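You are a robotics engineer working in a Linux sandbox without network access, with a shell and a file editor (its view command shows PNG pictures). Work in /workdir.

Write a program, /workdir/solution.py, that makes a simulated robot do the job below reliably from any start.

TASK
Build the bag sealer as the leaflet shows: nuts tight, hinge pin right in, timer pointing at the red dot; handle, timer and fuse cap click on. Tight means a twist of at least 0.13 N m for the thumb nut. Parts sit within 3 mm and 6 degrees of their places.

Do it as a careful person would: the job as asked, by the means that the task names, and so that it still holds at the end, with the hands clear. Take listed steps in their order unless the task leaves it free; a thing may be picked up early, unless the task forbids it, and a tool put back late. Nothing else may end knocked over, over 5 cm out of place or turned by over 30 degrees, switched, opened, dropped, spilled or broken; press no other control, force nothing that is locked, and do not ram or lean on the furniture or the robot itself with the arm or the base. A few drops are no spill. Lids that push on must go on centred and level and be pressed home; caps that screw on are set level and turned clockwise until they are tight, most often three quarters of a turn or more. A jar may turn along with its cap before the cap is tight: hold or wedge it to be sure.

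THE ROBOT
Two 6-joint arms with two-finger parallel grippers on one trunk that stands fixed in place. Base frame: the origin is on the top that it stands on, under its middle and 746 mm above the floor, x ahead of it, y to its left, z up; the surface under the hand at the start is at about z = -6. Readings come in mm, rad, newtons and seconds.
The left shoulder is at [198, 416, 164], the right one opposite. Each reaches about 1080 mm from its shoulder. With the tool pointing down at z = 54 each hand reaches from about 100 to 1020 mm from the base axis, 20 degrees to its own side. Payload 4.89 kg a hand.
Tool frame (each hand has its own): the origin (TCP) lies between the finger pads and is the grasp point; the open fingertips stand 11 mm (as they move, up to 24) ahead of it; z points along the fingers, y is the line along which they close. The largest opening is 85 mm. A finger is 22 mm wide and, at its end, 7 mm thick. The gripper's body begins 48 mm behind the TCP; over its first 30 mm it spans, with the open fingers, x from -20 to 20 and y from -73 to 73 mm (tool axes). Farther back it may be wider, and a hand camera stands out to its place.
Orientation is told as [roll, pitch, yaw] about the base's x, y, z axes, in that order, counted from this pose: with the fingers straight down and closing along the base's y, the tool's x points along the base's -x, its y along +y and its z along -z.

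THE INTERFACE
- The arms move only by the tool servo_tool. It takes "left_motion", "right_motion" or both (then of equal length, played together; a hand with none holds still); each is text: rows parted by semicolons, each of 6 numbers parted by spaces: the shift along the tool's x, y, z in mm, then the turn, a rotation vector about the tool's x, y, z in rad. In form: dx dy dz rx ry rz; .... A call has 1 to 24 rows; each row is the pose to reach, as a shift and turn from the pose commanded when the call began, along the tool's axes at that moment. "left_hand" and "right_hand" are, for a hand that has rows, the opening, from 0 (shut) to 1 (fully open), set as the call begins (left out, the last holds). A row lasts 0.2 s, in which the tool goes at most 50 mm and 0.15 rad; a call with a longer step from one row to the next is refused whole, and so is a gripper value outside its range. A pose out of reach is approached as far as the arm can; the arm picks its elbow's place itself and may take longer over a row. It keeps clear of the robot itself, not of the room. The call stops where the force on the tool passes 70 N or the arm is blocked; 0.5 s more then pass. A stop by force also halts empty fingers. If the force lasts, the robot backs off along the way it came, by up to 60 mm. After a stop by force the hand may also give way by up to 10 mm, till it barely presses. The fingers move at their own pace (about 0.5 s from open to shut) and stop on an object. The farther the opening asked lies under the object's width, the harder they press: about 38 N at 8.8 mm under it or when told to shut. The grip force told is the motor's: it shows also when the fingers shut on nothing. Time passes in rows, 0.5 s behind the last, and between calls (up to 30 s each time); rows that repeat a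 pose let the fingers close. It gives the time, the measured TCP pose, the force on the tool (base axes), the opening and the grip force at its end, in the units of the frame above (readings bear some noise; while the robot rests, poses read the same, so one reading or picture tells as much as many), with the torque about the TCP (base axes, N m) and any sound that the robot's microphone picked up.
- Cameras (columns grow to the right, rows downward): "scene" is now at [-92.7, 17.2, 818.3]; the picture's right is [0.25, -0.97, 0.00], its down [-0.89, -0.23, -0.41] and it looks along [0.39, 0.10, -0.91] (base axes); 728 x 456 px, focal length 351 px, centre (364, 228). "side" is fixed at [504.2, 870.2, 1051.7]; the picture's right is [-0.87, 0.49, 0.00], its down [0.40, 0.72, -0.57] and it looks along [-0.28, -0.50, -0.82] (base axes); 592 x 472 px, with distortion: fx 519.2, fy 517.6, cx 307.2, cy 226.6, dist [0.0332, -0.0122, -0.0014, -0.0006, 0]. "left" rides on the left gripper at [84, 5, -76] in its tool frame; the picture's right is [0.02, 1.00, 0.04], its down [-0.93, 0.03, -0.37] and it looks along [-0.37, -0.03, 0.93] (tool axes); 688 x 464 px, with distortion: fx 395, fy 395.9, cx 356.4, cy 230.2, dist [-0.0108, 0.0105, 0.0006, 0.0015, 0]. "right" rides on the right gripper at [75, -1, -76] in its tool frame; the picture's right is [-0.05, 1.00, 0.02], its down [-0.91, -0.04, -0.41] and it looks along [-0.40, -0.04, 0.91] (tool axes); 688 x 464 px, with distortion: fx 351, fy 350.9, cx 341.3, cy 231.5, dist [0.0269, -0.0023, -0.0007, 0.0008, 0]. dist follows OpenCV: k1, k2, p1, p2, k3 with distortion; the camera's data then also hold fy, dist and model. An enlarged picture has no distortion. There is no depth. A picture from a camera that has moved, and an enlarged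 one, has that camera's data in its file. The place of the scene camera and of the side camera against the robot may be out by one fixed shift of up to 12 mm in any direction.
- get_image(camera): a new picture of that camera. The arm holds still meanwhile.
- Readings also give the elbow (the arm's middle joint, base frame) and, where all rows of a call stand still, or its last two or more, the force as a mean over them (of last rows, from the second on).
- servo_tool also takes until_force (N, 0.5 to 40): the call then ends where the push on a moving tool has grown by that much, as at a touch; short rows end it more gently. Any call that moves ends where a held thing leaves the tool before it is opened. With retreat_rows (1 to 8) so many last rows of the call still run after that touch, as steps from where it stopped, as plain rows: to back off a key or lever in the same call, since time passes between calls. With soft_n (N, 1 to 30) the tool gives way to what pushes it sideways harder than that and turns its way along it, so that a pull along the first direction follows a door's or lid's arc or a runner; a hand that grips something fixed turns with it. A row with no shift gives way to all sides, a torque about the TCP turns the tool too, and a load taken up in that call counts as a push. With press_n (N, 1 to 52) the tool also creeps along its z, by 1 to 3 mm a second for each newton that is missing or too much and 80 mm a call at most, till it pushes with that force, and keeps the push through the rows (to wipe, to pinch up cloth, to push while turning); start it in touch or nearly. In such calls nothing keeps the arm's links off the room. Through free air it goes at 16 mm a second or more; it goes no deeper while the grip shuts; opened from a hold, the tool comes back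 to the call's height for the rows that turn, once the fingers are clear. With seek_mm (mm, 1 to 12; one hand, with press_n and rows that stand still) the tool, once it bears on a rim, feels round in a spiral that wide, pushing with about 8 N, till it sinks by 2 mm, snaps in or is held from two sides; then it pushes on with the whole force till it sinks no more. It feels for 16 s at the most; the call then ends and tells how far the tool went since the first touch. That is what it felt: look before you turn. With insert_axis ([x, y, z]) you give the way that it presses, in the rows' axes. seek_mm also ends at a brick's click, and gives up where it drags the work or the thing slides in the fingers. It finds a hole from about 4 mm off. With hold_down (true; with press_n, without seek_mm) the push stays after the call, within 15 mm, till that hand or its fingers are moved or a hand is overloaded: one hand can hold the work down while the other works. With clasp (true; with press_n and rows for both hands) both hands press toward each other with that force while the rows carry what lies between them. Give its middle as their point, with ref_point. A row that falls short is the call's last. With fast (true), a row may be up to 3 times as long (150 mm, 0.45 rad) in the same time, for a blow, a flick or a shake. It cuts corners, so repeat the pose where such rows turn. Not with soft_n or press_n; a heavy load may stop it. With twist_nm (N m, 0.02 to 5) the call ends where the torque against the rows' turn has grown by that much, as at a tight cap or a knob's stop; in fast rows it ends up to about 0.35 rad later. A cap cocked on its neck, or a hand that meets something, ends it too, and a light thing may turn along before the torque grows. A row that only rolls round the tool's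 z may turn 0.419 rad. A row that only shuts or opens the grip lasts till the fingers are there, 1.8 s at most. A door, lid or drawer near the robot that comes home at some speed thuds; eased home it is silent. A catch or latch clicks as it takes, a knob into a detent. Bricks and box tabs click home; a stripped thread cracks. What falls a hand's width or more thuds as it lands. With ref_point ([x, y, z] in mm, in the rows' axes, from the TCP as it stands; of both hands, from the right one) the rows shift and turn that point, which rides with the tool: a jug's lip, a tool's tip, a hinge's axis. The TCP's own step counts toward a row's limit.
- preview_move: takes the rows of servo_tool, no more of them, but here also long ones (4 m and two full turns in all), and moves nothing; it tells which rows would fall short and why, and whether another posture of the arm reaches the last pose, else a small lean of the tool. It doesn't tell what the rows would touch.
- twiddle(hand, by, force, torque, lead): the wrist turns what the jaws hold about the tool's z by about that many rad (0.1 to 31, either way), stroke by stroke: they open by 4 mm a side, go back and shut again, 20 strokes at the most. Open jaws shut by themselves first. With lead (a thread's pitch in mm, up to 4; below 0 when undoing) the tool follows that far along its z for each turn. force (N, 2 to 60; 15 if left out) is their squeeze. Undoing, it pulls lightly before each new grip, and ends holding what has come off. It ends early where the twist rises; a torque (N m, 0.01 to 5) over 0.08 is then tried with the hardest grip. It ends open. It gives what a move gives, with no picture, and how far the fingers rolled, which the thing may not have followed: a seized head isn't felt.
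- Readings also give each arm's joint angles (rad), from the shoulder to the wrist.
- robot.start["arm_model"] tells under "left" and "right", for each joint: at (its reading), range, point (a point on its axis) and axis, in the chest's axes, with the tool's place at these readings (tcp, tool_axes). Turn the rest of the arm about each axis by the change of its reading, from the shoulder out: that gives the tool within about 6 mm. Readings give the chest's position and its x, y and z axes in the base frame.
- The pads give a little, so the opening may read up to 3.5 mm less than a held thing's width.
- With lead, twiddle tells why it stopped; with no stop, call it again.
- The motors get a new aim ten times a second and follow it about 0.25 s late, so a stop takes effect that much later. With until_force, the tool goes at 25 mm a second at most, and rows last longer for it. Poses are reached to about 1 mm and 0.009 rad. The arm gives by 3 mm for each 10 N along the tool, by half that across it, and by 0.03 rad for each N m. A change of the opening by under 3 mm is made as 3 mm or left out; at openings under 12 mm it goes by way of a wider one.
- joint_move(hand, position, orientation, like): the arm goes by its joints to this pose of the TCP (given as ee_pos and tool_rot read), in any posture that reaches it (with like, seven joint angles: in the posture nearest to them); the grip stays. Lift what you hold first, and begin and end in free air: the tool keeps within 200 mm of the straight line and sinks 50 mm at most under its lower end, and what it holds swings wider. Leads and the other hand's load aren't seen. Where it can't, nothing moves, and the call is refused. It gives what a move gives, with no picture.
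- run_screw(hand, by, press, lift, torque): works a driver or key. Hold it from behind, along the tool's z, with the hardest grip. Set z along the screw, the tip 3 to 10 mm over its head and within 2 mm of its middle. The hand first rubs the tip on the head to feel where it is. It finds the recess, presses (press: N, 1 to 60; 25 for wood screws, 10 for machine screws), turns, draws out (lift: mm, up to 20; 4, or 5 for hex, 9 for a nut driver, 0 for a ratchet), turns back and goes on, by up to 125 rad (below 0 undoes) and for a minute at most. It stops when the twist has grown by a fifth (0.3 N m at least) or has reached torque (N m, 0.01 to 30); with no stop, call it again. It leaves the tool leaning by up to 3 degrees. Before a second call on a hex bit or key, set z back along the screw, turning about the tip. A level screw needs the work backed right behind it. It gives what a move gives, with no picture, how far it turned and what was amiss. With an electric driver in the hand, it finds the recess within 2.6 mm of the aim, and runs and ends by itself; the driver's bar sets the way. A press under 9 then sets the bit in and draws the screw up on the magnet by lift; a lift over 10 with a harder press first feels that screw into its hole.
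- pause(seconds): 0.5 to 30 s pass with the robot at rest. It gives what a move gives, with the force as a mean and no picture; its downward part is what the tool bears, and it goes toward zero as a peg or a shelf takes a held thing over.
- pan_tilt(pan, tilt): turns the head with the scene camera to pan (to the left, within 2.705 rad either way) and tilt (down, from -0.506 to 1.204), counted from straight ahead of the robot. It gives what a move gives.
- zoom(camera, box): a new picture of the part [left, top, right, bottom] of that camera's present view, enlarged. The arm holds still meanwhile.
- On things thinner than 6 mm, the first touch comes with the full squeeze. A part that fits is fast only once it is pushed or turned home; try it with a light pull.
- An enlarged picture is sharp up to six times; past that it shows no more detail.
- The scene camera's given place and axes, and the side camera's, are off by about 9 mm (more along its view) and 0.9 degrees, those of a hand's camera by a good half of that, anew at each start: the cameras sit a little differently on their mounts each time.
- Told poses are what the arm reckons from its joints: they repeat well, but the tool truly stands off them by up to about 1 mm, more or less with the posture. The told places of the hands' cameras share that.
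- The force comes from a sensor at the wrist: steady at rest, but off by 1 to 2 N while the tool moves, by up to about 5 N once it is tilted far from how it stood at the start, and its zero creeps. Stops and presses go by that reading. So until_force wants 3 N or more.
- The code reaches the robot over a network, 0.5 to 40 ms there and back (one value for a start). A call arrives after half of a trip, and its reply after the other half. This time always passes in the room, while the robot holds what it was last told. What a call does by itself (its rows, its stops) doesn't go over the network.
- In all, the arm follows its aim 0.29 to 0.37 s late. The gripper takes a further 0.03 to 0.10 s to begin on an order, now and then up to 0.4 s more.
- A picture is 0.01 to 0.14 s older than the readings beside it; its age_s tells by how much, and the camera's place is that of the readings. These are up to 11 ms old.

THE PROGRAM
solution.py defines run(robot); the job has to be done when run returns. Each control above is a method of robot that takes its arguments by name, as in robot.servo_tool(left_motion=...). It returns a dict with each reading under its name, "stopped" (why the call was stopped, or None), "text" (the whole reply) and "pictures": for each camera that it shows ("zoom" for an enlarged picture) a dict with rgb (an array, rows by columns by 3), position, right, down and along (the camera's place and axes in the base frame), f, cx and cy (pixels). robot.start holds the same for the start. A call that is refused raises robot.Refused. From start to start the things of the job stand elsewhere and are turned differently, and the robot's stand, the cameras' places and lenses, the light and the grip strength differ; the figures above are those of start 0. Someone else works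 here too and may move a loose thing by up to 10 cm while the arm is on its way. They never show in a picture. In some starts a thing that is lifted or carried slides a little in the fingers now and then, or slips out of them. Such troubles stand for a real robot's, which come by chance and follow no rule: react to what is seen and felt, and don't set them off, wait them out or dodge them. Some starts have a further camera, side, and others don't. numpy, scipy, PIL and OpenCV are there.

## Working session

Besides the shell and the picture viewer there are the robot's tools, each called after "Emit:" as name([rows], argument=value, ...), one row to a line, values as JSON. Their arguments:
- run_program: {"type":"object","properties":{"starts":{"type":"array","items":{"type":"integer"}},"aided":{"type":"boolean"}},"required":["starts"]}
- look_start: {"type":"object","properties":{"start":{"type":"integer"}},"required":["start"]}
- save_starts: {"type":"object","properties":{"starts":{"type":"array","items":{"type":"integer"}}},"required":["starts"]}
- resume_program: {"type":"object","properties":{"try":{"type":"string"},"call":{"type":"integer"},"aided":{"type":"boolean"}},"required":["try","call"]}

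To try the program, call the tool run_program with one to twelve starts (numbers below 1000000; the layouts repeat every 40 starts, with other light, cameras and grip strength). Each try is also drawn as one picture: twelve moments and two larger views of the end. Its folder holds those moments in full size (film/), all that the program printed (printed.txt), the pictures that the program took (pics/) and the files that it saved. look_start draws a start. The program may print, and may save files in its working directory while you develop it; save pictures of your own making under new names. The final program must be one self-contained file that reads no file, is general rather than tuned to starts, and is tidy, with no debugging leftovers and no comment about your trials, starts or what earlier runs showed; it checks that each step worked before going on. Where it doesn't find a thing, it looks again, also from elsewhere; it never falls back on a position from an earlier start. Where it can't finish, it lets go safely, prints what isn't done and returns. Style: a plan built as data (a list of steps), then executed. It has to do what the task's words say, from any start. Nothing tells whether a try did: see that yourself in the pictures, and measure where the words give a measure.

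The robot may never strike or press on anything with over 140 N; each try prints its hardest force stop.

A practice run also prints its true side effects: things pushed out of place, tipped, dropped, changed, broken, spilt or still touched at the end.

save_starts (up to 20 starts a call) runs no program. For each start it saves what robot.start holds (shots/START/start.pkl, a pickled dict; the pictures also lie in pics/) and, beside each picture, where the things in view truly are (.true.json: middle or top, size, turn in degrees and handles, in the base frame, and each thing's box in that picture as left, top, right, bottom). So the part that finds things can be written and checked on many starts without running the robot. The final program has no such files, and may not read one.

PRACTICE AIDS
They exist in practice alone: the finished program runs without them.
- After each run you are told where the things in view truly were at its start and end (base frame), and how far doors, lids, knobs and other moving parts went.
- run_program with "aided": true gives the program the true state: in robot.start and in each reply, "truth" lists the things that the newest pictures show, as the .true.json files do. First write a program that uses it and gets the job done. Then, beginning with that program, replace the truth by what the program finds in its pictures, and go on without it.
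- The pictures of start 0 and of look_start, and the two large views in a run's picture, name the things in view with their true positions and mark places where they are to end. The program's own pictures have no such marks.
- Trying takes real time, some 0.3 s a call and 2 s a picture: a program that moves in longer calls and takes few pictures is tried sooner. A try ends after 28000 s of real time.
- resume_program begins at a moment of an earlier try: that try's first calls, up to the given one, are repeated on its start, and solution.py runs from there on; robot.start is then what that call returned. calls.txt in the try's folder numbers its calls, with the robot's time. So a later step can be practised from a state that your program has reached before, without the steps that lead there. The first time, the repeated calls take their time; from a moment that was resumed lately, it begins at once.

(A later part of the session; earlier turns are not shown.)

```bash
cd /workdir; cp solution.py old/final_e.py; rm -rf old/src_e; cp -r src old/src_e; grep -c "# DEV" solution.py; python3 -m pyflakes solution.py 2>&1 | head; cat runs/038_start576/printed.txt | cut -c1-160 | head -30; grep -n "fingers met" -B14 runs/038_start576/log.txt | cut -c1-170 | head -90
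```

```text
0
python3.13: No module named pyflakes
thumb nut: the body does not show where it stood
thumb nut: the fingers met something beside it
thumb nut: the fingers met something beside it
thumb nut: the fingers met something beside it
thumb nut: the fingers met something beside it
thumb nut: the fingers met something beside it
The bag sealer is built.
889-  misfit [168.68 357.87 -61.39] [0. 0. 0.]
890-choice thumb nut 41.228 left 25 (array([ 0. , -0. ,  4.5]), array([-0.18, -0.19, -0.97]))
891-   #622 t=1359.5 servo hand=60.0 l n=18 p=[395.8,370.1,104.1] r=[0.499,0.26,0.761] F=[2.5,0.8,2.4] T=[-0.15,0.15,0.13] gap=60.5/0.1 
892-   pic 304 left [299, 119, 413, 196]
893-   #624 t=1361.2 servo l n=5 p=[339.1,396.9,79.1] r=[0.002,0.26,0.758] F=[1.8,-0.3,1.6] T=[0.09,0.21,-0.05] gap=60.5/0.0 
894-   pic 305 left [300, 171, 415, 249]
895-pick fit 0.769 0.756 0.739 236 [ 0.09 -0.06 -0.16 -0.   -0.    0.03] z -0.309 sag 0.0
896-   #626 t=1362.9 servo hand=25.0 l n=1 p=[331.0,389.5,36.8] r=[0.002,0.26,0.758] F=[2.1,0.5,1.8] T=[-0.01,0.25,-0.03] gap=25.4/0.1 
897-   #627 t=1364.0 servo l n=2 p=[331.0,389.5,36.8] r=[0.002,0.26,0.758] F=[2.1,0.8,2.0] T=[-0.04,0.26,-0.02] gap=25.4/0.0 
898-   #628 t=1365.0 servo l n=2 p=[331.3,389.3,36.7] r=[0.002,0.26,0.758] F=[1.3,0.0,0.9] T=[0.03,0.18,-0.04] gap=25.4/0.0 
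899-   #629 t=1366.1 servo l n=2 p=[330.8,389.4,36.6] r=[0.002,0.26,0.758] F=[1.9,0.0,1.7] T=[0.06,0.23,-0.07] gap=25.4/0.0 
900-   #630 t=1367.2 servo l n=2 p=[330.7,389.4,36.8] r=[0.002,0.26,0.758] F=[1.3,0.0,1.0] T=[0.04,0.15,-0.03] gap=25.4/0.1 
901-   #631 t=1368.7 servo until_force=4.5 l n=3 p=[328.9,387.7,27.6] r=[0.002,0.26,0.758] F=[0.8,0.1,2.3] T=[0.09,0.06,-0.01] gap=25.4/0.0 stopped in row 3 (left hand): 
902-   #632 t=1369.8 servo l n=2 p=[338.7,397.4,78.7] r=[0.002,0.258,0.758] F=[1.4,0.0,-0.2] T=[0.01,0.21,-0.05] gap=25.4/0.1 
903:PRINT thumb nut: the fingers met something beside it
--
905-   #633 t=1390.9 servo l n=24 p=[-26.1,887.3,247.9] r=[-0.005,0.042,2.305] F=[0.6,0.1,0.3] T=[0.03,0.09,-0.02] gap=25.4/0.0 
906-   #634 t=1392.5 servo l n=4 p=[-164.8,871.1,277.3] r=[0.0,-0.002,2.562] F=[1.1,0.3,0.0] T=[-0.03,0.16,-0.02] gap=25.4/0.1 
907-   #635 t=1398.0 servo hand=60.0 r n=24 p=[281.8,342.6,128.8] r=[-0.478,-0.021,2.194] F=[0.6,-0.9,0.5] T=[0.07,0.16,0.09] gap=60.5/0.1 
908-   #636 t=1399.5 servo hand=60.0 r n=4 p=[270.3,357.7,108.5] r=[-0.499,-0.002,2.258] F=[0.8,-0.9,1.2] T=[0.01,0.2,0.09] gap=60.5/0.1 
909-   pic 306 right [264, 105, 379, 182]
910-   #638 t=1401.2 servo r n=5 p=[324.7,382.3,77.6] r=[-0.002,0.002,2.258] F=[0.1,-0.7,1.3] T=[0.08,0.05,0.0] gap=60.5/0.0 
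911-   pic 307 right [258, 165, 372, 242]
912-pick fit 0.744 0.783 0.765 237 [-0.42  0.17  0.7   0.    0.   -0.01] z 0.391 sag 0.0
913-   #640 t=1402.2 servo hand=21.0 r n=1 p=[324.1,383.0,37.1] r=[-0.002,0.002,2.258] F=[0.6,-0.7,0.7] T=[0.11,0.13,0.02] gap=21.4/0.0 
914-   #641 t=1403.3 servo r n=2 p=[323.7,382.7,36.5] r=[-0.002,0.002,2.258] F=[1.1,-0.9,0.8] T=[0.13,0.2,0.01] gap=21.4/0.0 
915-   #642 t=1404.4 servo r n=2 p=[323.9,383.4,36.4] r=[-0.002,0.002,2.267] F=[0.9,-0.3,0.6] T=[0.05,0.14,0.0] gap=21.4/0.1 
916-   #643 t=1405.5 servo r n=2 p=[323.9,383.4,36.5] r=[-0.002,0.002,2.264] F=[1.5,-0.4,1.0] T=[0.06,0.23,0.0] gap=21.4/0.0 
917-   #644 t=1407.0 servo until_force=4.5 r n=4 p=[324.1,383.3,30.2] r=[-0.002,0.003,2.264] F=[1.0,-0.3,2.4] T=[0.03,0.2,0.04] gap=21.4/0.2 stopped in row 4 (right hand)
918-   #645 t=1408.0 servo r n=2 p=[323.7,382.6,77.8] r=[0.005,-0.003,2.255] F=[1.0,-0.3,0.7] T=[0.02,0.17,0.0] gap=21.4/0.1 
919:PRINT thumb nut: the fingers met something beside it
920-   #646 t=1433.1 servo r n=24 p=[494.0,-341.6,298.4] r=[0.002,0.003,0.114] F=[1.2,-1.0,0.7] T=[0.14,0.19,-0.01] gap=21.4/0.2 
921-   #647 t=1434.8 servo r n=5 p=[445.8,-458.7,296.1] r=[-0.002,0.003,-0.452] F=[1.1,-0.5,0.8] T=[0.04,0.22,0.01] gap=21.4/0.1 
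922-choice thumb nut 46.757 right 25 (array([-4.08, -4.4 ,  1.5 ]), array([ 0.,  0., -1.]))
923-   #648 t=1452.4 servo hand=60.0 r n=24 p=[422.9,284.2,148.0] r=[0.464,-0.002,0.681] F=[-0.1,-0.4,1.0] T=[-0.03,-0.05,-0.01] gap=60.5/0.1 
924-   #649 t=1454.1 servo hand=60.0 r n=5 p=[371.2,347.8,109.0] r=[0.504,0.0,0.764] F=[1.0,-1.6,0.1] T=[0.15,0.11,0.02] gap=60.5/0.1 
925-   pic 308 right [265, 114, 379, 191]
926-   #651 t=1455.8 servo r n=5 p=[319.6,379.1,80.2] r=[0.002,0.002,0.771] F=[0.7,-0.4,0.6] T=[0.05,0.12,0.01] gap=60.5/0.2 
927-   pic 309 right [258, 172, 373, 250]
928-pick fit 0.796 0.797 0.776 236 [ 0.01  0.15 -0.32  0.   -0.   -0.  ] z 0.066 sag 0.0
929-   #653 t=1456.8 servo hand=25.0 r n=1 p=[319.7,379.3,36.0] r=[0.002,0.003,0.771] F=[0.5,-0.1,0.5] T=[0.01,0.11,0.03] gap=25.7/0.0 
930-   #654 t=1457.8 servo r n=2 p=[319.6,379.1,36.1] r=[0.002,0.002,0.771] F=[0.6,-0.2,0.6] T=[0.01,0.13,0.03] gap=25.7/0.1 
931-   #655 t=1459.2 servo until_force=4.5 r n=4 p=[319.8,378.9,30.0] r=[0.0,0.003,0.771] F=[1.0,-0.1,2.3] T=[0.07,0.11,0.02] gap=25.7/0.2 stopped in row 4 (right hand): 
932-   #656 t=1460.3 servo r n=2 p=[319.7,379.1,78.9] r=[0.002,0.002,0.771] F=[0.5,-0.9,0.7] T=[0.11,0.09,0.0] gap=25.7/0.0 
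933:PRINT thumb nut: the fingers met something beside it
934-   #657 t=1486.8 servo r n=24 p=[550.5,-320.7,288.3] r=[0.009,0.0,-0.215] F=[0.7,-1.4,0.9] T=[0.19,0.12,0.01] gap=25.7/0.1 
935-   #658 t=1490.4 servo r n=15 p=[368.5,-654.8,296.4] r=[0.0,0.0,-1.007] F=[0.7,-1.2,0.5] T=[0.18,0.14,0.0] gap=25.7/0.0 
936-choice thumb nut 50.104 left 21 (array([-0. ,  0. ,  4.5]), array([-0.19,  0.17, -0.97]))
937-   #659 t=1508.1 servo hand=60.0 l n=24 p=[400.6,592.1,136.4] r=[-0.286,0.31,0.054] F=[1.8,0.2,0.7] T=[0.0,0.22,-0.05] gap=60.5/0.0 
938-   #660 t=1510.8 servo hand=60.0 l n=10 p=[394.0,394.0,102.6] r=[-0.505,0.266,-0.791] F=[3.0,0.9,1.7] T=[-0.09,0.27,0.0] gap=60.5/0.0 
939-   pic 310 left [301, 122, 416, 199]
940-   #662 t=1512.5 servo l n=5 p=[337.1,368.8,78.9] r=[-0.003,0.265,-0.792] F=[0.9,0.2,0.6] T=[-0.04,0.11,0.03] gap=60.5/0.1 
941-   pic 311 left [301, 173, 416, 251]
942-pick fit 0.747 0.711 0.699 235 [ 0.39 -0.39 -0.68 -0.    0.   -0.01] z -0.612 sag 0.0
943-   #664 t=1514.2 servo hand=21.0 l n=1 p=[328.8,376.6,36.2] r=[-0.003,0.265,-0.792] F=[0.4,0.0,1.2] T=[-0.02,0.04,0.01] gap=21.1/0.1 
944-   #665 t=1515.2 servo l n=2 p=[329.7,376.3,36.1] r=[-0.003,0.265,-0.792] F=[0.5,-0.5,0.6] T=[0.06,0.05,0.0] gap=21.1/0.0 
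945-   #666 t=1516.3 servo l n=2 p=[330.1,376.2,36.6] r=[-0.002,0.263,-0.792] F=[1.0,-0.7,0.8] T=[0.08,0.12,0.01] gap=21.1/0.0 
946-   #667 t=1517.5 servo until_force=4.5 l n=3 p=[329.4,377.2,32.3] r=[-0.004,0.262,-0.792] F=[1.1,-0.8,1.8] T=[0.02,0.13,0.03] gap=21.1/0.0 stopped in row 3 (left hand
947-   #668 t=1518.6 servo l n=2 p=[337.3,368.2,79.8] r=[0.003,0.26,-0.791] F=[0.4,-0.1,0.2] T=[0.0,0.06,0.0] gap=21.1/0.0 
948:PRINT thumb nut: the fingers met something beside it
949-   #669 t=1521.0 servo l n=8 p=[443.5,359.9,297.8] r=[0.004,-0.005,0.201] F=[0.8,-0.8,-0.6] T=[0.1,0.1,-0.02] gap=21.1/0.0 
950-   #670 t=1522.1 servo r n=2 p=[369.7,-654.7,296.4] r=[-0.002,0.0,-1.007] F=[1.2,-1.1,0.4] T=[0.17,0.21,0.0] gap=25.7/0.1 
951-choice thumb nut 52.367 left 25 (array([5.88, 1.17, 1.5 ]), array([ 0.,  0., -1.]))
952-   #671 t=1537.6 servo hand=60.0 l n=10 p=[336.8,442.8,108.9] r=[-0.498,-0.007,0.143] F=[1.5,-0.1,0.5] T=[0.07,0.2,-0.1] gap=60.5/0.1 
953-   pic 312 left [300, 110, 415, 187]
954-   #673 t=1539.3 servo l n=5 p=[329.7,384.2,78.3] r=[0.002,-0.003,0.141] F=[0.1,0.1,0.0] T=[0.0,0.01,0.0] gap=60.5/0.0 
955-   pic 313 left [299, 163, 413, 240]
956-pick fit 0.699 0.701 0.673 236 [ 0.12  0.07 -0.23  0.    0.    0.  ] z -0.846 sag 0.0
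957-   #675 t=1540.3 servo hand=25.0 l n=1 p=[330.6,384.4,36.8] r=[0.002,-0.003,0.141] F=[0.4,-0.5,0.6] T=[0.08,0.05,0.01] gap=25.4/0.1 
958-   #676 t=1541.4 servo l n=2 p=[330.1,384.3,35.5] r=[0.002,-0.003,0.141] F=[0.3,-0.9,0.7] T=[0.15,0.05,0.0] gap=25.4/0.0 
959-   #677 t=1542.5 servo l n=2 p=[330.1,384.2,35.5] r=[0.002,-0.003,0.141] F=[0.4,0.3,-0.1] T=[-0.05,0.06,-0.01] gap=25.4/0.1 
960-   #678 t=1543.8 servo until_force=4.5 l n=4 p=[329.8,384.2,30.1] r=[0.0,-0.002,0.14] F=[0.5,0.1,1.2] T=[0.01,0.0,-0.01] gap=25.4/0.0 stopped in row 4 (left hand): th
961-   #679 t=1544.9 servo l n=2 p=[329.6,384.0,78.0] r=[-0.001,-0.004,0.15] F=[0.4,-0.4,-0.8] T=[0.07,0.05,-0.03] gap=25.4/0.1 
962:PRINT thumb nut: the fingers met something beside it
```

```bash
cd /workdir; cat src/l_secure.py; grep -n "fingers met" -B32 -A22 src/j_grasp.py
```

```text
# ---------------------------------------------------------------- making a part fast

def reach(bench, part, poses, gap, turns=(0,)):
    """Bring a hand to 25 mm over the handiest of these tool poses, from which it must be free to make the turns."""
    rig, things = bench.rig, bench.things(but=part)
    options = []
    for hand, pose in itertools.product(HANDS, poses):
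        work = [pose @ turn(angle * EZ) for angle in turns]
        cost = posture_cost(rig, hand, work) + crowding_cost(clearance(apply(raised(pose, 1), hand_points(gap)), things))
        if cost < np.inf:
            effort = np.abs(joints_for(hand, pose) - rig.joints(hand)).max()
            options.append((cost + 3 * effort + 4 * (hand != part.hand), hand, work))
    if not options:
        raise Trouble("neither hand can get at it on the body")
    _, part.hand, work = min(options, key=lambda option: option[0])
    here, over = rig.pose(part.hand), raised(work[0], 25)
    if norm(offset(here, over) * (1, 1, 0, 60, 60, 20)) < 15:
        rig.make_way(OTHER[part.hand], rig.sweep(part.hand, [over, *work]))
        rig.move(part.hand, over, gap, settle=2)
    else:
        rig.travel(part.hand, over, gap, then=work)
    return work[0]


def press(bench, part, point, force, done=lambda height: False):
    """Press straight down on the point with shut fingers; tells how high over it they bear."""
    rig, yaws = bench.rig, yaw_of(bench.body) + np.arange(12) * PI / 6
    pose = reach(bench, part, [tool_pose(point + tip_depth(0) * EZ, yaw) for yaw in yaws], 0)

    def height():
        return rig.pose(part.hand)[2, 3] - pose[2, 3]

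    rig.land(part.hand, raised(pose, 25), point, (0.4, 0.4, 2, 0.01, 0.01, 0.1))
    rig.push(part.hand, -28 * EZ, 6, 3.0)
    rig.bear(part.hand, -EZ, force, lambda: height() < -3 or done(height()))
    borne = height()
    log("PRESS", force, borne, rig.clicks)  # DEV
    rig.move(part.hand, raised(pose, 32), stride=16)
    return borne


def require(bench, part, holds, complaint):
    """A part that does not sit as it should counts as loose again, to be taken off and set anew."""
    if not holds:
        bench.put(part, bench.pose(part), "table")
        raise Trouble(complaint)


def bed(bench, part, step):
    """See that a long part lies flat in its place; where there is doubt, press its ends down and feel their height."""
    aside, high, _ = inspect(bench, part, step)
    if aside > 2 or high > 1.3 or part.kind.shape.limp:
        require(bench, part, aside < 6, f"it lies {aside:.0f} mm beside its place")
        ends = apply(bench.seat(step), bench.scale * np.array(step.top) * [(1, 1, 1), (-1, 1, 1)])
        high = max(press(bench, part, end, 10) for end in ends)
        require(bench, part, high < 1.6, f"an end stands {high:.1f} mm high")
        aside, high, _ = inspect(bench, part, step)
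        flat = high < 3 or not part.kind.shape.limp
        require(bench, part, aside < 3 and flat, f"it lies {aside:.1f} mm aside and {high:.1f} mm high")


def screw(bench, part, step):
    """Run the nut down its stud till the twist tells that it is tight."""
    rig, width = bench.rig, part.kind.grasps[0].width
    aside, high, _ = inspect(bench, part, step, step.bears + 2)
    require(bench, part, aside < 2.5 and high < step.bears + 3, "it does not sit on its stud")
    place = apply(bench.seat(step), (0, 0, 4.2 + tip_depth(width)))
    poses = [tool_pose(place, yaw) for yaw in np.arange(24) * PI / 12]
    pose = reach(bench, part, poses, opened(width, 10), np.linspace(0, 2.7, 7))
    for _ in range(8):
        rolled = rig.joints(part.hand)[5] - joints_for(part.hand, pose)[5]
        if abs(rolled) > 2.5:
            rig.move(part.hand, pose @ mirrored(part.hand, turn(rolled / 2 * EZ)))
        rig.land(part.hand, pose, place_of(bench.seat(step)), (0.35, 0.35, 0.6, 0.006, 0.006, 0.1))
        reply = rig.call("twiddle", hand=part.hand, by=10.4, force=20, torque=NUT_TORQUE, lead=0.8)
        rig.aims[part.hand] = rig.pose(part.hand)
        log("TW", reply["stopped"], rig.joints(part.hand)[5])  # DEV
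        if reply["stopped"] or "\nstopped" in reply["text"]:
            break
    rig.grip(part.hand, opened(width, 12))
    rig.move(part.hand, raised(rig.aims[part.hand], 35), stride=12)
    high = inspect(bench, part, step)[1]
    if "torque asked" not in reply["text"] or high > 2:
        raise Trouble(f"it is not tight, and stands {high:.1f} mm high")


def sink(bench, part, step):
    """Press the fuse down into its holder."""
    aside, high, angles = inspect(bench, part, step, step.bears + 2)
    require(bench, part, aside < 2.5 and norm(angles) < 0.2, "it does not stand in its holder")
    top = apply(bench.seat(step), bench.scale * np.array(step.top))
    for force in (36, 48, 56):
        high = press(bench, part, top, force, lambda height: height < 0.5)
        bench.put(part, raised(bench.seat(step), high))
        if high < 1.5:
            return
    raise Trouble(f"it stands {high:.1f} mm high")


def click(bench, part, step):
    """Press the part on till it clicks."""
    rig = bench.rig
    aside, high, angles = inspect(bench, part, step, step.bears + 2)
    if rig.clicks <= 0 or high > 1.5:
        require(bench, part, aside < 2.5 and norm(angles[:2]) < 0.2 and abs(angles[2]) < 0.06, "it is not set on straight")
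        top = apply(bench.seat(step), bench.scale * np.array(step.top))
        press(bench, part, top, 60, lambda height: rig.clicks > 0 and height < 1.2)
        aside, high, angles = inspect(bench, part, step)
    if rig.clicks <= 0 or high > 2:
        raise Trouble(f"it has not clicked on, and stands {high:.1f} mm high")
    require(bench, part, aside < 2.5 and norm(angles) < 0.09, "it has clicked on askew")


def drive(bench, part, step):
    """Push the pin right in with the side of the shut fingers."""
    rig = bench.rig
    aside, out, _ = inspect(bench, part, step, step.safe)
    require(bench, part, aside < 3, "it does not stick in its hole")
    if out > 0.8:
        seat = bench.seat(step)
        place = apply(seat, bench.scale * np.array(step.top) + (0, 0, 11 + out + 5)) + (tip_depth(0) - 7) * EZ
        yaw = np.arctan2(seat[1, 2], seat[0, 2])
        pose = reach(bench, part, [tool_pose(place, yaw), tool_pose(place, yaw + PI)], 0)
        rig.move(part.hand, pose, stride=12)
        rig.push(part.hand, -(out + 7) * seat[:3, 2], 5, 1.0)
        rig.follow(part.hand, [pose, raised(pose, 35)])
        out = inspect(bench, part, step)[1]
    if out > 1.5:
        raise Trouble(f"it stands {out:.1f} mm out")
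172-    aside = next((aside for aside in asides if rig.ease(hand, [aside, near]) > 10 and rig.route(hand, aside, avoid)[0] >= 0
173-                  and clearance(apply(aside, hand_points(60)), bench.things(), 8) >= 8), near)
174-    try:
175-        rig.travel(hand, aside, 60, then=[near, goal], alone=giver in HANDS)
176-    except Trouble:
177-        part.shunned.append(goal)
178-        raise
179-    views = close_ups(bench, hand, kind, pose, 10)
180-    rig.move(hand, near, settle=1)
181-    latest, blinds = close_ups(bench, hand, kind, pose, 8), bench.things(but=part)
182-    if giver in HANDS:
183-        fit = fit_held(kind, [pose], rig.pose(giver), views + latest, blinds)
184-    else:
185-        fit = fit_part(kind, pose, views + latest, blinds, sag=part.sag)
186-    log("pick fit", backing(kind, fit, latest, blinds), fit.score, fit.weakest, fit.count, offset(pose, fit.pose) * (1, 1, 1, 57, 57, 57), "z", fit.pose[2, 3] - bench.height, "sag", fit.sag)  # DEV
187-    if fit.score < 0.45 or backing(kind, fit, latest, blinds) < 0.38:
188-        if giver not in HANDS:
189-            bench.forget(part)
190-        raise Trouble("it is no longer where it was seen")
191-    part.sag = fit.sag
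192-    bench.put(part, oriented(kind, fit.pose, views + latest, blinds))
193-    if norm(offset(pose, bench.pose(part)) * (1, 1, 1, 25, 25, 25)) > 5:
194-        raise Trouble("it lies otherwise than it seemed")
195-    goal = bench.pose(part) @ inverse(choice.hold)
196-    over = tip_depth(choice.width) - apply(choice.hold, kind.shape.corners)[:, 2].min() + 3
197-    part.shunned.append(goal)
198-    rig.move(hand, goal @ shift(z=-over), choice.opening)
199-    rig.land(hand, goal @ shift(z=-over), apply(goal, (0, 0, 20)), (0.4, 0.4, 0.35, 0.004, 0.004, 0.004))
200-    if rig.push(hand, over * goal[:3, 2], 4.5, 4.0) > 1.3:
201-        between_tips = apply(rig.pose(hand), [(0, 0, tip_depth(choice.width) - 5)])
202-        if kind.round or clearance(between_tips, [(kind.shape, bench.pose(part))]) > 0:
203-            rig.move(hand, near)
204:            raise Trouble("the fingers met something beside it")
205-        rig.move(hand, rig.pose(hand) @ shift(z=-1.5))      # they are far enough round it to take it from here
206-    elif over < 8 or (kind.round and np.ptp(apply(bench.pose(part), kind.shape.corners)[:, 2]) < 8):
207-        rig.push(hand, 2 * goal[:3, 2], 3.5, 1.0)       # so flat a part is taken with the fingertips on its support
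208-    gap = rig.grip(hand, choice.width - kind.squeeze)
209-    if not -4.5 < gap - choice.width < 2.0:
210-        rig.release(hand)
211-        if gap < 1 and giver not in HANDS and len(part.shunned) > 1:
212-            bench.forget(part)
213-        raise Trouble(f"the fingers closed to {gap:.1f} mm, not to {choice.width:.1f}")
214-    bench.put(part, bench.pose(part), hand)
215-    part.tries = 0
216-    if giver in HANDS:
217-        rig.release(giver, 70)
218-    if not rig.lift(hand):
219-        let_go(bench, part)
220-        if middle[2] > bench.height + DECK:
221-            bench.forget(part)
222-        raise Trouble("it does not come up")
223-    part.shunned.clear()
224-
225-
226-def let_go(bench, part, carrier="table"):
```

```bash
cd /workdir; sed -n 830,890p runs/038_start576/log.txt | cut -c1-200; echo ...; sed -n 962,1030p runs/038_start576/log.txt | cut -c1-200
```

```text
  body right 0.668 394 [ 0.04 -0.13  0.25  0.    0.    0.  ]
  part 0.778 0.766 474 [ 0.36 -0.02  0.32 -0.11  0.11  0.02] 0.0
  misfit [-0.15 -0.03  5.15] [ 0. -0.  0.]
   #583 t=1099.6 servo l n=13 p=[553.3,511.2,278.6] r=[-0.004,0.004,-1.419] F=[0.9,-1.2,1.3] T=[0.18,0.12,-0.02] gap=85.0/0.1 
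   #584 t=1101.5 servo hand=26.0 r n=6 p=[365.2,-21.5,113.1] r=[0.003,0.005,1.044] F=[0.1,-1.2,0.9] T=[0.15,0.05,0.01] gap=26.5/0.0 
   #585 t=1102.8 servo r n=3 p=[365.1,-21.3,87.6] r=[0.003,0.005,1.044] F=[0.3,-0.3,1.5] T=[0.05,0.07,0.0] gap=26.5/0.0 
   #586 t=1142.3 twidd hand=right by=10.4 force=20 torque=0.2 lead=0.8 r n=1 p=[364.6,-21.3,85.8] r=[-0.002,0.007,0.075] F=[1.0,-0.3,1.0] T=[0.03,0.18,0.02] gap=25.7/0.1 fingers rolled: 10.402 | strok
TW None 0.571
   #587 t=1144.6 servo r n=8 p=[364.7,-21.5,87.6] r=[-0.002,0.007,1.049] F=[0.6,-0.4,0.7] T=[0.03,0.14,-0.01] gap=25.7/0.1 
   #588 t=1145.7 servo r n=2 p=[364.3,-21.1,88.1] r=[0.007,0.0,1.049] F=[0.2,-0.3,0.6] T=[0.04,0.06,0.02] gap=25.7/0.0 
   #589 t=1146.8 servo r n=2 p=[364.6,-20.7,88.1] r=[0.005,0.0,1.049] F=[0.8,-1.0,0.6] T=[0.13,0.16,0.03] gap=25.7/0.1 
   #590 t=1147.8 servo r n=2 p=[364.5,-21.0,88.0] r=[0.005,0.0,1.049] F=[0.9,-0.6,1.1] T=[0.06,0.18,0.01] gap=25.7/0.1 
   #591 t=1188.0 twidd hand=right by=10.4 force=20 torque=0.2 lead=0.8 r n=1 p=[365.0,-21.6,86.3] r=[0.007,0.0,0.077] F=[0.0,0.1,1.1] T=[-0.01,0.05,0.04] gap=25.7/0.0 fingers rolled: 10.402 | strokes:
TW None 0.567
   #592 t=1190.2 servo r n=8 p=[364.6,-21.3,88.0] r=[0.002,-0.003,1.047] F=[0.6,-0.8,0.7] T=[0.1,0.14,0.01] gap=25.7/0.1 
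   #593 t=1229.8 twidd hand=right by=10.4 force=20 torque=0.2 lead=0.8 r n=1 p=[364.3,-21.6,86.3] r=[0.007,0.002,0.068] F=[0.3,-1.1,0.7] T=[0.14,0.09,0.01] gap=25.7/0.0 fingers rolled: 10.402 | stroke
TW None 0.576
   #594 t=1232.0 servo r n=8 p=[364.3,-20.9,87.9] r=[-0.002,0.002,1.051] F=[0.8,-1.2,0.9] T=[0.18,0.16,0.01] gap=25.7/0.1 
   #595 t=1280.5 twidd hand=right by=10.4 force=20 torque=0.2 lead=0.8 r n=1 p=[364.3,-21.4,85.8] r=[-0.003,0.007,0.601] F=[0.0,-1.2,0.8] T=[0.17,0.03,0.02] gap=25.7/0.2 fingers rolled: 9.879 | stroke
TW the twist at the wrist rose to the torque asked for 0.049
   #596 t=1281.8 servo hand=28.0 r n=3 p=[364.3,-21.4,85.8] r=[-0.003,0.007,0.601] F=[-0.2,-1.1,0.6] T=[0.16,0.0,0.01] gap=28.5/0.0 
   #597 t=1283.0 servo r n=3 p=[364.6,-21.6,121.0] r=[-0.003,0.007,0.601] F=[1.0,-0.9,0.2] T=[0.09,0.17,0.0] gap=28.5/0.0 
   pic 295 left [115, 387, 230, 464]
   pic 296 left [67, 353, 233, 464]
  body left 0.016 637 [ 0.12  1.24 -0.16 -0.    0.    0.04]
   #600 t=1287.4 servo r n=16 p=[562.0,-385.8,277.8] r=[0.003,0.002,-0.249] F=[1.0,-0.6,0.6] T=[0.09,0.2,-0.02] gap=28.5/0.1 
   #601 t=1292.9 servo hand=85.0 l n=24 p=[489.2,79.9,262.9] r=[-0.065,0.002,0.703] F=[1.3,-0.4,0.2] T=[0.08,0.19,-0.02] gap=85.0/0.0 
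   #602 t=1296.3 servo hand=85.0 l n=14 p=[320.0,-87.1,254.9] r=[0.002,0.096,1.768] F=[1.6,-0.3,0.6] T=[0.07,0.23,-0.04] gap=85.0/0.0 
   pic 297 left 
find_body left 0.564 670
PRINT thumb nut: the body does not show where it stood
   #604 t=1300.5 servo l n=12 p=[381.0,180.2,420.1] r=[0.005,-0.002,2.314] F=[0.3,0.0,0.0] T=[0.01,0.04,-0.02] gap=85.0/0.0 
   #605 t=1303.8 servo hand=85.0 r n=13 p=[376.8,-39.3,159.8] r=[-0.005,0.347,-0.004] F=[0.2,-1.3,1.0] T=[0.17,0.01,-0.07] gap=85.0/0.1 
   #606 t=1309.6 servo hand=85.0 l n=24 p=[322.6,120.7,184.1] r=[-0.386,-0.118,0.663] F=[-0.2,-1.1,0.1] T=[0.18,-0.01,0.05] gap=85.0/0.2 
   #607 t=1314.5 servo hand=85.0 l n=21 p=[304.2,54.7,127.8] r=[0.0,-0.751,-0.782] F=[1.6,-0.7,-0.2] T=[0.12,0.15,-0.07] gap=85.0/0.1 
   pic 298 left [277, 194, 392, 271]
   pic 299 left [0, 29, 482, 353]
  body left 0.575 1017 [-0.11  0.13 -0.13  0.    0.07  0.03]
   pic 300 right [293, 185, 407, 263]
   pic 301 right [14, 0, 622, 410]
  body right 0.59 835 [0.43 0.6  0.05 0.   0.   0.01]
  part 0.696 0.658 472 [-1.5  -0.28  4.56 -0.05  0.    0.15] 0.0
  misfit [-0.35 -0.3   0.36] [ 0. -0. -0.]
   #612 t=1321.2 servo l n=24 p=[511.0,668.2,240.0] r=[-0.005,-0.112,0.642] F=[-0.1,-0.9,0.3] T=[0.15,-0.03,-0.01] gap=85.0/0.1 
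   #613 t=1322.7 servo l n=4 p=[433.6,756.9,277.9] r=[-0.004,-0.002,0.869] F=[0.5,-1.1,0.9] T=[0.18,0.09,-0.01] gap=85.0/0.1 
   #614 t=1325.4 servo hand=26.0 r n=10 p=[364.8,-21.1,112.2] r=[-0.002,-0.002,0.522] F=[1.1,0.1,0.4] T=[-0.02,0.18,0.02] gap=26.1/0.0 
   #615 t=1326.7 servo r n=3 p=[364.9,-21.6,87.6] r=[-0.002,-0.002,0.522] F=[0.9,-0.1,1.5] T=[0.02,0.15,0.02] gap=26.1/0.1 
   #616 t=1327.7 servo r n=2 p=[364.6,-21.1,87.5] r=[-0.002,-0.002,0.522] F=[0.7,-0.1,0.5] T=[0.0,0.14,0.04] gap=26.1/0.1 
   #617 t=1339.3 twidd hand=right by=10.4 force=20 torque=0.2 lead=0.8 r n=1 p=[364.6,-21.3,87.5] r=[-0.002,-0.002,0.433] F=[0.5,0.0,1.5] T=[-0.01,0.12,0.01] gap=25.7/0.1 fingers rolled: 0.0 | strokes
TW the twist at the wrist rose to the torque asked for 0.216
   #618 t=1340.6 servo hand=28.0 r n=3 p=[364.6,-21.3,87.5] r=[-0.002,-0.002,0.433] F=[0.7,0.0,1.6] T=[-0.02,0.15,0.01] gap=28.5/0.0 
   #619 t=1341.9 servo r n=3 p=[364.4,-21.8,122.5] r=[-0.002,-0.002,0.433] F=[1.0,-0.4,0.7] T=[0.05,0.2,0.0] gap=28.5/0.0 
   pic 302 right [248, 173, 378, 261]
   pic 303 right [44, 0, 688, 434]
  body right 0.665 758 [-0.09 -0.25  0.07  0.    0.   -0.  ]
  part 0.78 0.78 238 [-0.1   0.14 -0.05 -0.   -0.   -0.  ] 0.0
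  misfit [-0.28 -0.13  0.41] [-0.  0. -0.]
======= 8 thumb nut t 1341.9 call 621 real 2284
  misfit [168.68 357.87 -61.39] [0. 0. 0.]
  misfit [168.68 357.87 -61.39] [0. 0. 0.]
choice thumb nut 41.228 left 25 (array([ 0. , -0. ,  4.5]), array([-0.18, -0.19, -0.97]))
...
PRINT thumb nut: the fingers met something beside it
   #680 t=1547.4 servo l n=9 p=[554.8,511.1,277.6] r=[0.002,0.005,0.455] F=[0.4,-0.7,0.5] T=[0.11,0.04,-0.02] gap=25.4/0.1 
   #681 t=1548.9 servo r n=4 p=[426.0,-552.8,296.0] r=[-0.005,0.002,-0.71] F=[0.8,-1.4,0.9] T=[0.19,0.12,0.01] gap=25.7/0.1 
choice thumb nut 55.597 right 21 (array([-1.22,  5.87,  1.5 ]), array([ 0.,  0., -1.]))
   #682 t=1567.5 servo l n=24 p=[36.9,998.4,271.5] r=[0.0,-0.002,1.845] F=[0.9,0.2,0.2] T=[-0.01,0.14,-0.02] gap=25.4/0.0 
   #683 t=1569.8 servo l n=8 p=[-235.0,946.8,265.6] r=[-0.005,0.0,2.309] F=[0.4,0.0,0.0] T=[0.0,0.07,-0.01] gap=25.4/0.1 
   #684 t=1575.3 servo hand=60.0 r n=24 p=[516.9,111.4,241.8] r=[-0.211,-0.022,1.117] F=[0.6,-0.8,0.8] T=[0.13,0.13,0.02] gap=60.5/0.1 
   #685 t=1578.8 servo hand=60.0 r n=14 p=[289.0,398.3,117.1] r=[-0.279,0.002,1.721] F=[2.0,-0.7,0.0] T=[0.11,0.31,0.07] gap=60.5/0.0 
   pic 314 right [265, 95, 380, 173]
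   #687 t=1580.0 servo r n=3 p=[324.8,388.6,77.1] r=[0.0,-0.002,1.721] F=[1.4,-1.0,1.3] T=[0.14,0.2,0.03] gap=60.5/0.1 
   pic 315 right [261, 152, 376, 229]
pick fit 0.827 0.816 0.809 237 [-0.38  0.35  0.54  0.   -0.    0.01] z -0.308 sag 0.0
   #689 t=1581.1 servo hand=21.0 r n=1 p=[323.5,388.6,34.9] r=[0.002,0.002,1.723] F=[1.2,-0.7,0.8] T=[0.1,0.19,0.01] gap=21.4/0.1 
   #690 t=1582.2 servo r n=2 p=[323.5,388.7,35.0] r=[0.003,0.002,1.723] F=[1.3,-0.8,0.8] T=[0.11,0.2,0.01] gap=21.4/0.0 
   #691 t=1583.2 servo r n=2 p=[323.4,389.5,35.9] r=[0.003,0.002,1.723] F=[1.3,-1.0,0.6] T=[0.14,0.2,0.01] gap=21.4/0.0 
   #692 t=1584.7 servo until_force=4.5 r n=4 p=[323.1,388.8,22.9] r=[0.003,0.002,1.723] F=[1.2,-0.7,0.5] T=[0.08,0.21,0.01] gap=21.4/0.1 
   #693 t=1586.2 servo hand=7.47 r n=3 p=[323.1,388.8,23.0] r=[0.003,0.002,1.723] F=[1.4,-0.5,1.1] T=[0.07,0.22,0.01] gap=16.8/33.9 
   #694 t=1588.3 servo until_force=9 r n=5 p=[323.2,389.1,59.8] r=[0.003,0.002,1.723] F=[1.0,-0.7,0.4] T=[0.09,0.18,0.02] gap=16.8/34.3 
   #695 t=1591.5 servo r n=12 p=[226.5,5.0,129.0] r=[0.002,0.002,1.44] F=[0.7,-1.0,0.0] T=[0.13,0.15,0.05] gap=16.8/33.6 
   #696 t=1597.3 servo hand=85.0 l n=24 p=[443.6,548.6,257.7] r=[-0.183,-0.274,0.014] F=[-0.8,-1.0,-1.5] T=[0.12,-0.16,0.04] gap=85.0/0.0 
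   #697 t=1601.4 servo hand=85.0 l n=17 p=[242.3,144.9,186.5] r=[-0.002,-0.545,-1.564] F=[2.2,0.7,0.4] T=[-0.03,0.29,-0.18] gap=85.0/0.0 
   pic 316 left [271, 231, 386, 308]
   pic 317 left [293, 128, 623, 351]
  body left 0.599 949 [-0.16 -0.5  -0.56 -0.02  0.06  0.08]
   pic 318 right [219, 195, 394, 313]
   pic 319 right [0, 0, 490, 330]
  body right 0.74 233 [ 0.06 -0.33  0.1   0.    0.   -0.  ]
  part 0.78 0.763 298 [ 0.22 -0.13 -0.37 -0.06  0.   -0.  ] 0.0
   #702 t=1603.6 servo r n=4 p=[226.5,5.0,98.0] r=[0.002,0.002,1.44] F=[1.2,-0.9,0.9] T=[0.11,0.21,0.02] gap=16.8/33.7 
   pic 320 left [273, 198, 388, 276]
   pic 321 left [292, 129, 623, 352]
  body left 0.58 1084 [-0.24 -0.09 -0.55 -0.    0.06  0.04]
   pic 322 right [219, 194, 394, 313]
   pic 323 right [0, 0, 606, 408]
  body right 0.766 136 [-0.3  0.2 -0.   0.   0.   0. ]
  part 0.733 0.708 358 [ 0.01  0.45  0.08  0.    0.   -0.  ] 0.0
   #707 t=1605.3 servo r n=2 p=[226.4,4.9,98.0] r=[0.002,0.002,1.44] F=[1.1,-0.9,0.9] T=[0.11,0.19,0.03] gap=16.8/34.0 
   #708 t=1606.4 servo r n=2 p=[226.9,5.5,98.1] r=[0.002,0.002,1.44] F=[1.4,-0.5,0.6] T=[0.07,0.23,0.04] gap=16.8/33.5 
   #709 t=1607.5 servo r n=2 p=[226.8,5.5,97.7] r=[0.002,0.002,1.44] F=[1.4,-0.5,0.9] T=[0.05,0.24,0.03] gap=16.8/33.7 
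   #710 t=1609.3 servo until_force=5 r n=7 p=[227.2,5.1,89.7] r=[0.002,0.002,1.44] F=[1.1,-0.5,0.7] T=[0.05,0.19,0.03] gap=16.8/34.0 stopped in row 6 (right hand): the force on the tool changed by as 
SET IN thumb nut short 0.0 height 5.528
   #711 t=1610.8 servo hand=24.0 r n=3 p=[227.2,5.1,89.7] r=[0.002,0.002,1.44] F=[1.3,-0.6,0.3] T=[0.09,0.22,0.04] gap=23.8/0.1 
   #712 t=1612.0 servo r n=3 p=[226.8,4.8,124.7] r=[0.002,0.002,1.44] F=[1.2,-0.1,-0.1] T=[-0.03,0.21,0.02] gap=23.8/0.1 
   pic 324 left [274, 190, 389, 267]
   pic 325 left [293, 128, 624, 352]
  body left 0.594 1041 [-0.06 -0.29 -0.58 -0.03  0.05  0.07]
   pic 326 right [241, 160, 386, 258]
   pic 327 right [0, 0, 501, 338]
  body right 0.735 155 [ 0.02 -0.18  0.03  0.    0.   -0.  ]
  part 0.736 0.605 474 [ 0.03  0.21  0.15 -0.   -0.    0.02] 0.0
  misfit [-0.04 -0.16  5.38] [ 0. -0. -0.]
   #717 t=1616.2 servo l n=12 p=[446.6,459.6,298.1] r=[0.0,0.003,-1.009] F=[0.1,-0.6,-0.4] T=[0.1,0.01,0.0] gap=85.0/0.1 
   #718 t=1617.5 servo hand=26.0 r n=3 p=[225.9,0.2,112.4] r=[0.004,0.002,1.308] F=[1.1,-0.5,0.9] T=[0.04,0.18,0.03] gap=26.9/0.1 
   #719 t=1618.8 servo r n=3 p=[225.8,-0.4,87.5] r=[0.004,0.002,1.309] F=[1.5,-1.0,1.1] T=[0.12,0.24,0.03] gap=26.9/0.1 
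   #720 t=1658.6 twidd hand=right by=10.4 force=20 torque=0.2 lead=0.8 r n=1 p=[226.0,-0.9,86.0] r=[0.003,0.011,0.34] F=[0.5,-1.0,0.3] T=[0.12,0.09,0.01] gap=25.7/0.0 fingers rolled: 10.402 | strokes:
TW None 0.546
   #721 t=1660.9 servo r n=8 p=[226.3,-0.8,87.7] r=[0.0,0.005,1.309] F=[0.6,-0.2,0.0] T=[0.02,0.12,0.0] gap=25.7/0.0 
   #722 t=1662.0 servo r n=2 p=[226.5,-0.1,87.7] r=[0.0,0.005,1.307] F=[0.8,-0.8,0.4] T=[0.12,0.17,0.02] gap=25.7/0.0 
   #723 t=1663.0 servo r n=2 p=[226.3,-0.1,87.7] r=[0.0,0.005,1.307] F=[1.0,-0.9,0.6] T=[0.12,0.18,-0.02] gap=25.7/0.1 
   #724 t=1664.1 servo r n=2 p=[225.8,-1.0,87.5] r=[0.0,0.005,1.307] F=[1.2,-0.6,0.7] T=[0.06,0.19,0.01] gap=25.7/0.0 
   #725 t=1665.2 servo r n=2 p=[225.8,-0.3,87.4] r=[0.0,0.005,1.307] F=[1.2,0.1,0.7] T=[-0.03,0.22,0.01] gap=25.7/0.1 
   #726 t=1705.6 twidd hand=right by=10.4 force=20 torque=0.2 lead=0.8 r n=1 p=[226.7,-0.5,85.5] r=[-0.007,0.009,0.33] F=[0.8,-0.6,0.9] T=[0.06,0.13,0.02] gap=25.7/0.1 fingers rolled: 10.402 | strokes
TW None 0.562
   #727 t=1707.9 servo r n=8 p=[225.6,-0.4,87.9] r=[-0.002,0.002,1.307] F=[0.6,-1.0,0.9] T=[0.12,0.12,0.0] gap=25.7/0.1 
   #728 t=1748.5 twidd hand=right by=10.4 force=20 torque=0.2 lead=0.8 r n=1 p=[226.2,-1.4,86.4] r=[0.0,0.002,0.335] F=[1.0,-0.6,0.2] T=[0.1,0.16,0.02] gap=25.7/0.1 fingers rolled: 10.402 | strokes: 5
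TW None 0.555
   #729 t=1750.7 servo r n=8 p=[225.9,-0.1,87.5] r=[0.0,0.0,1.311] F=[1.2,-2.0,0.4] T=[0.27,0.23,0.0] gap=25.7/0.0 
   #730 t=1751.8 servo r n=2 p=[225.9,-0.4,87.4] r=[0.0,0.0,1.309] F=[1.3,-1.1,0.2] T=[0.12,0.21,0.03] gap=25.7/0.1 
   #731 t=1792.2 twidd hand=right by=10.4 force=20 torque=0.2 lead=0.8 r n=1 p=[225.7,-1.6,85.3] r=[-0.007,0.003,0.328] F=[1.4,-0.7,-0.4] T=[0.07,0.24,0.03] gap=25.7/0.1 fingers rolled: 10.402 | strok
```

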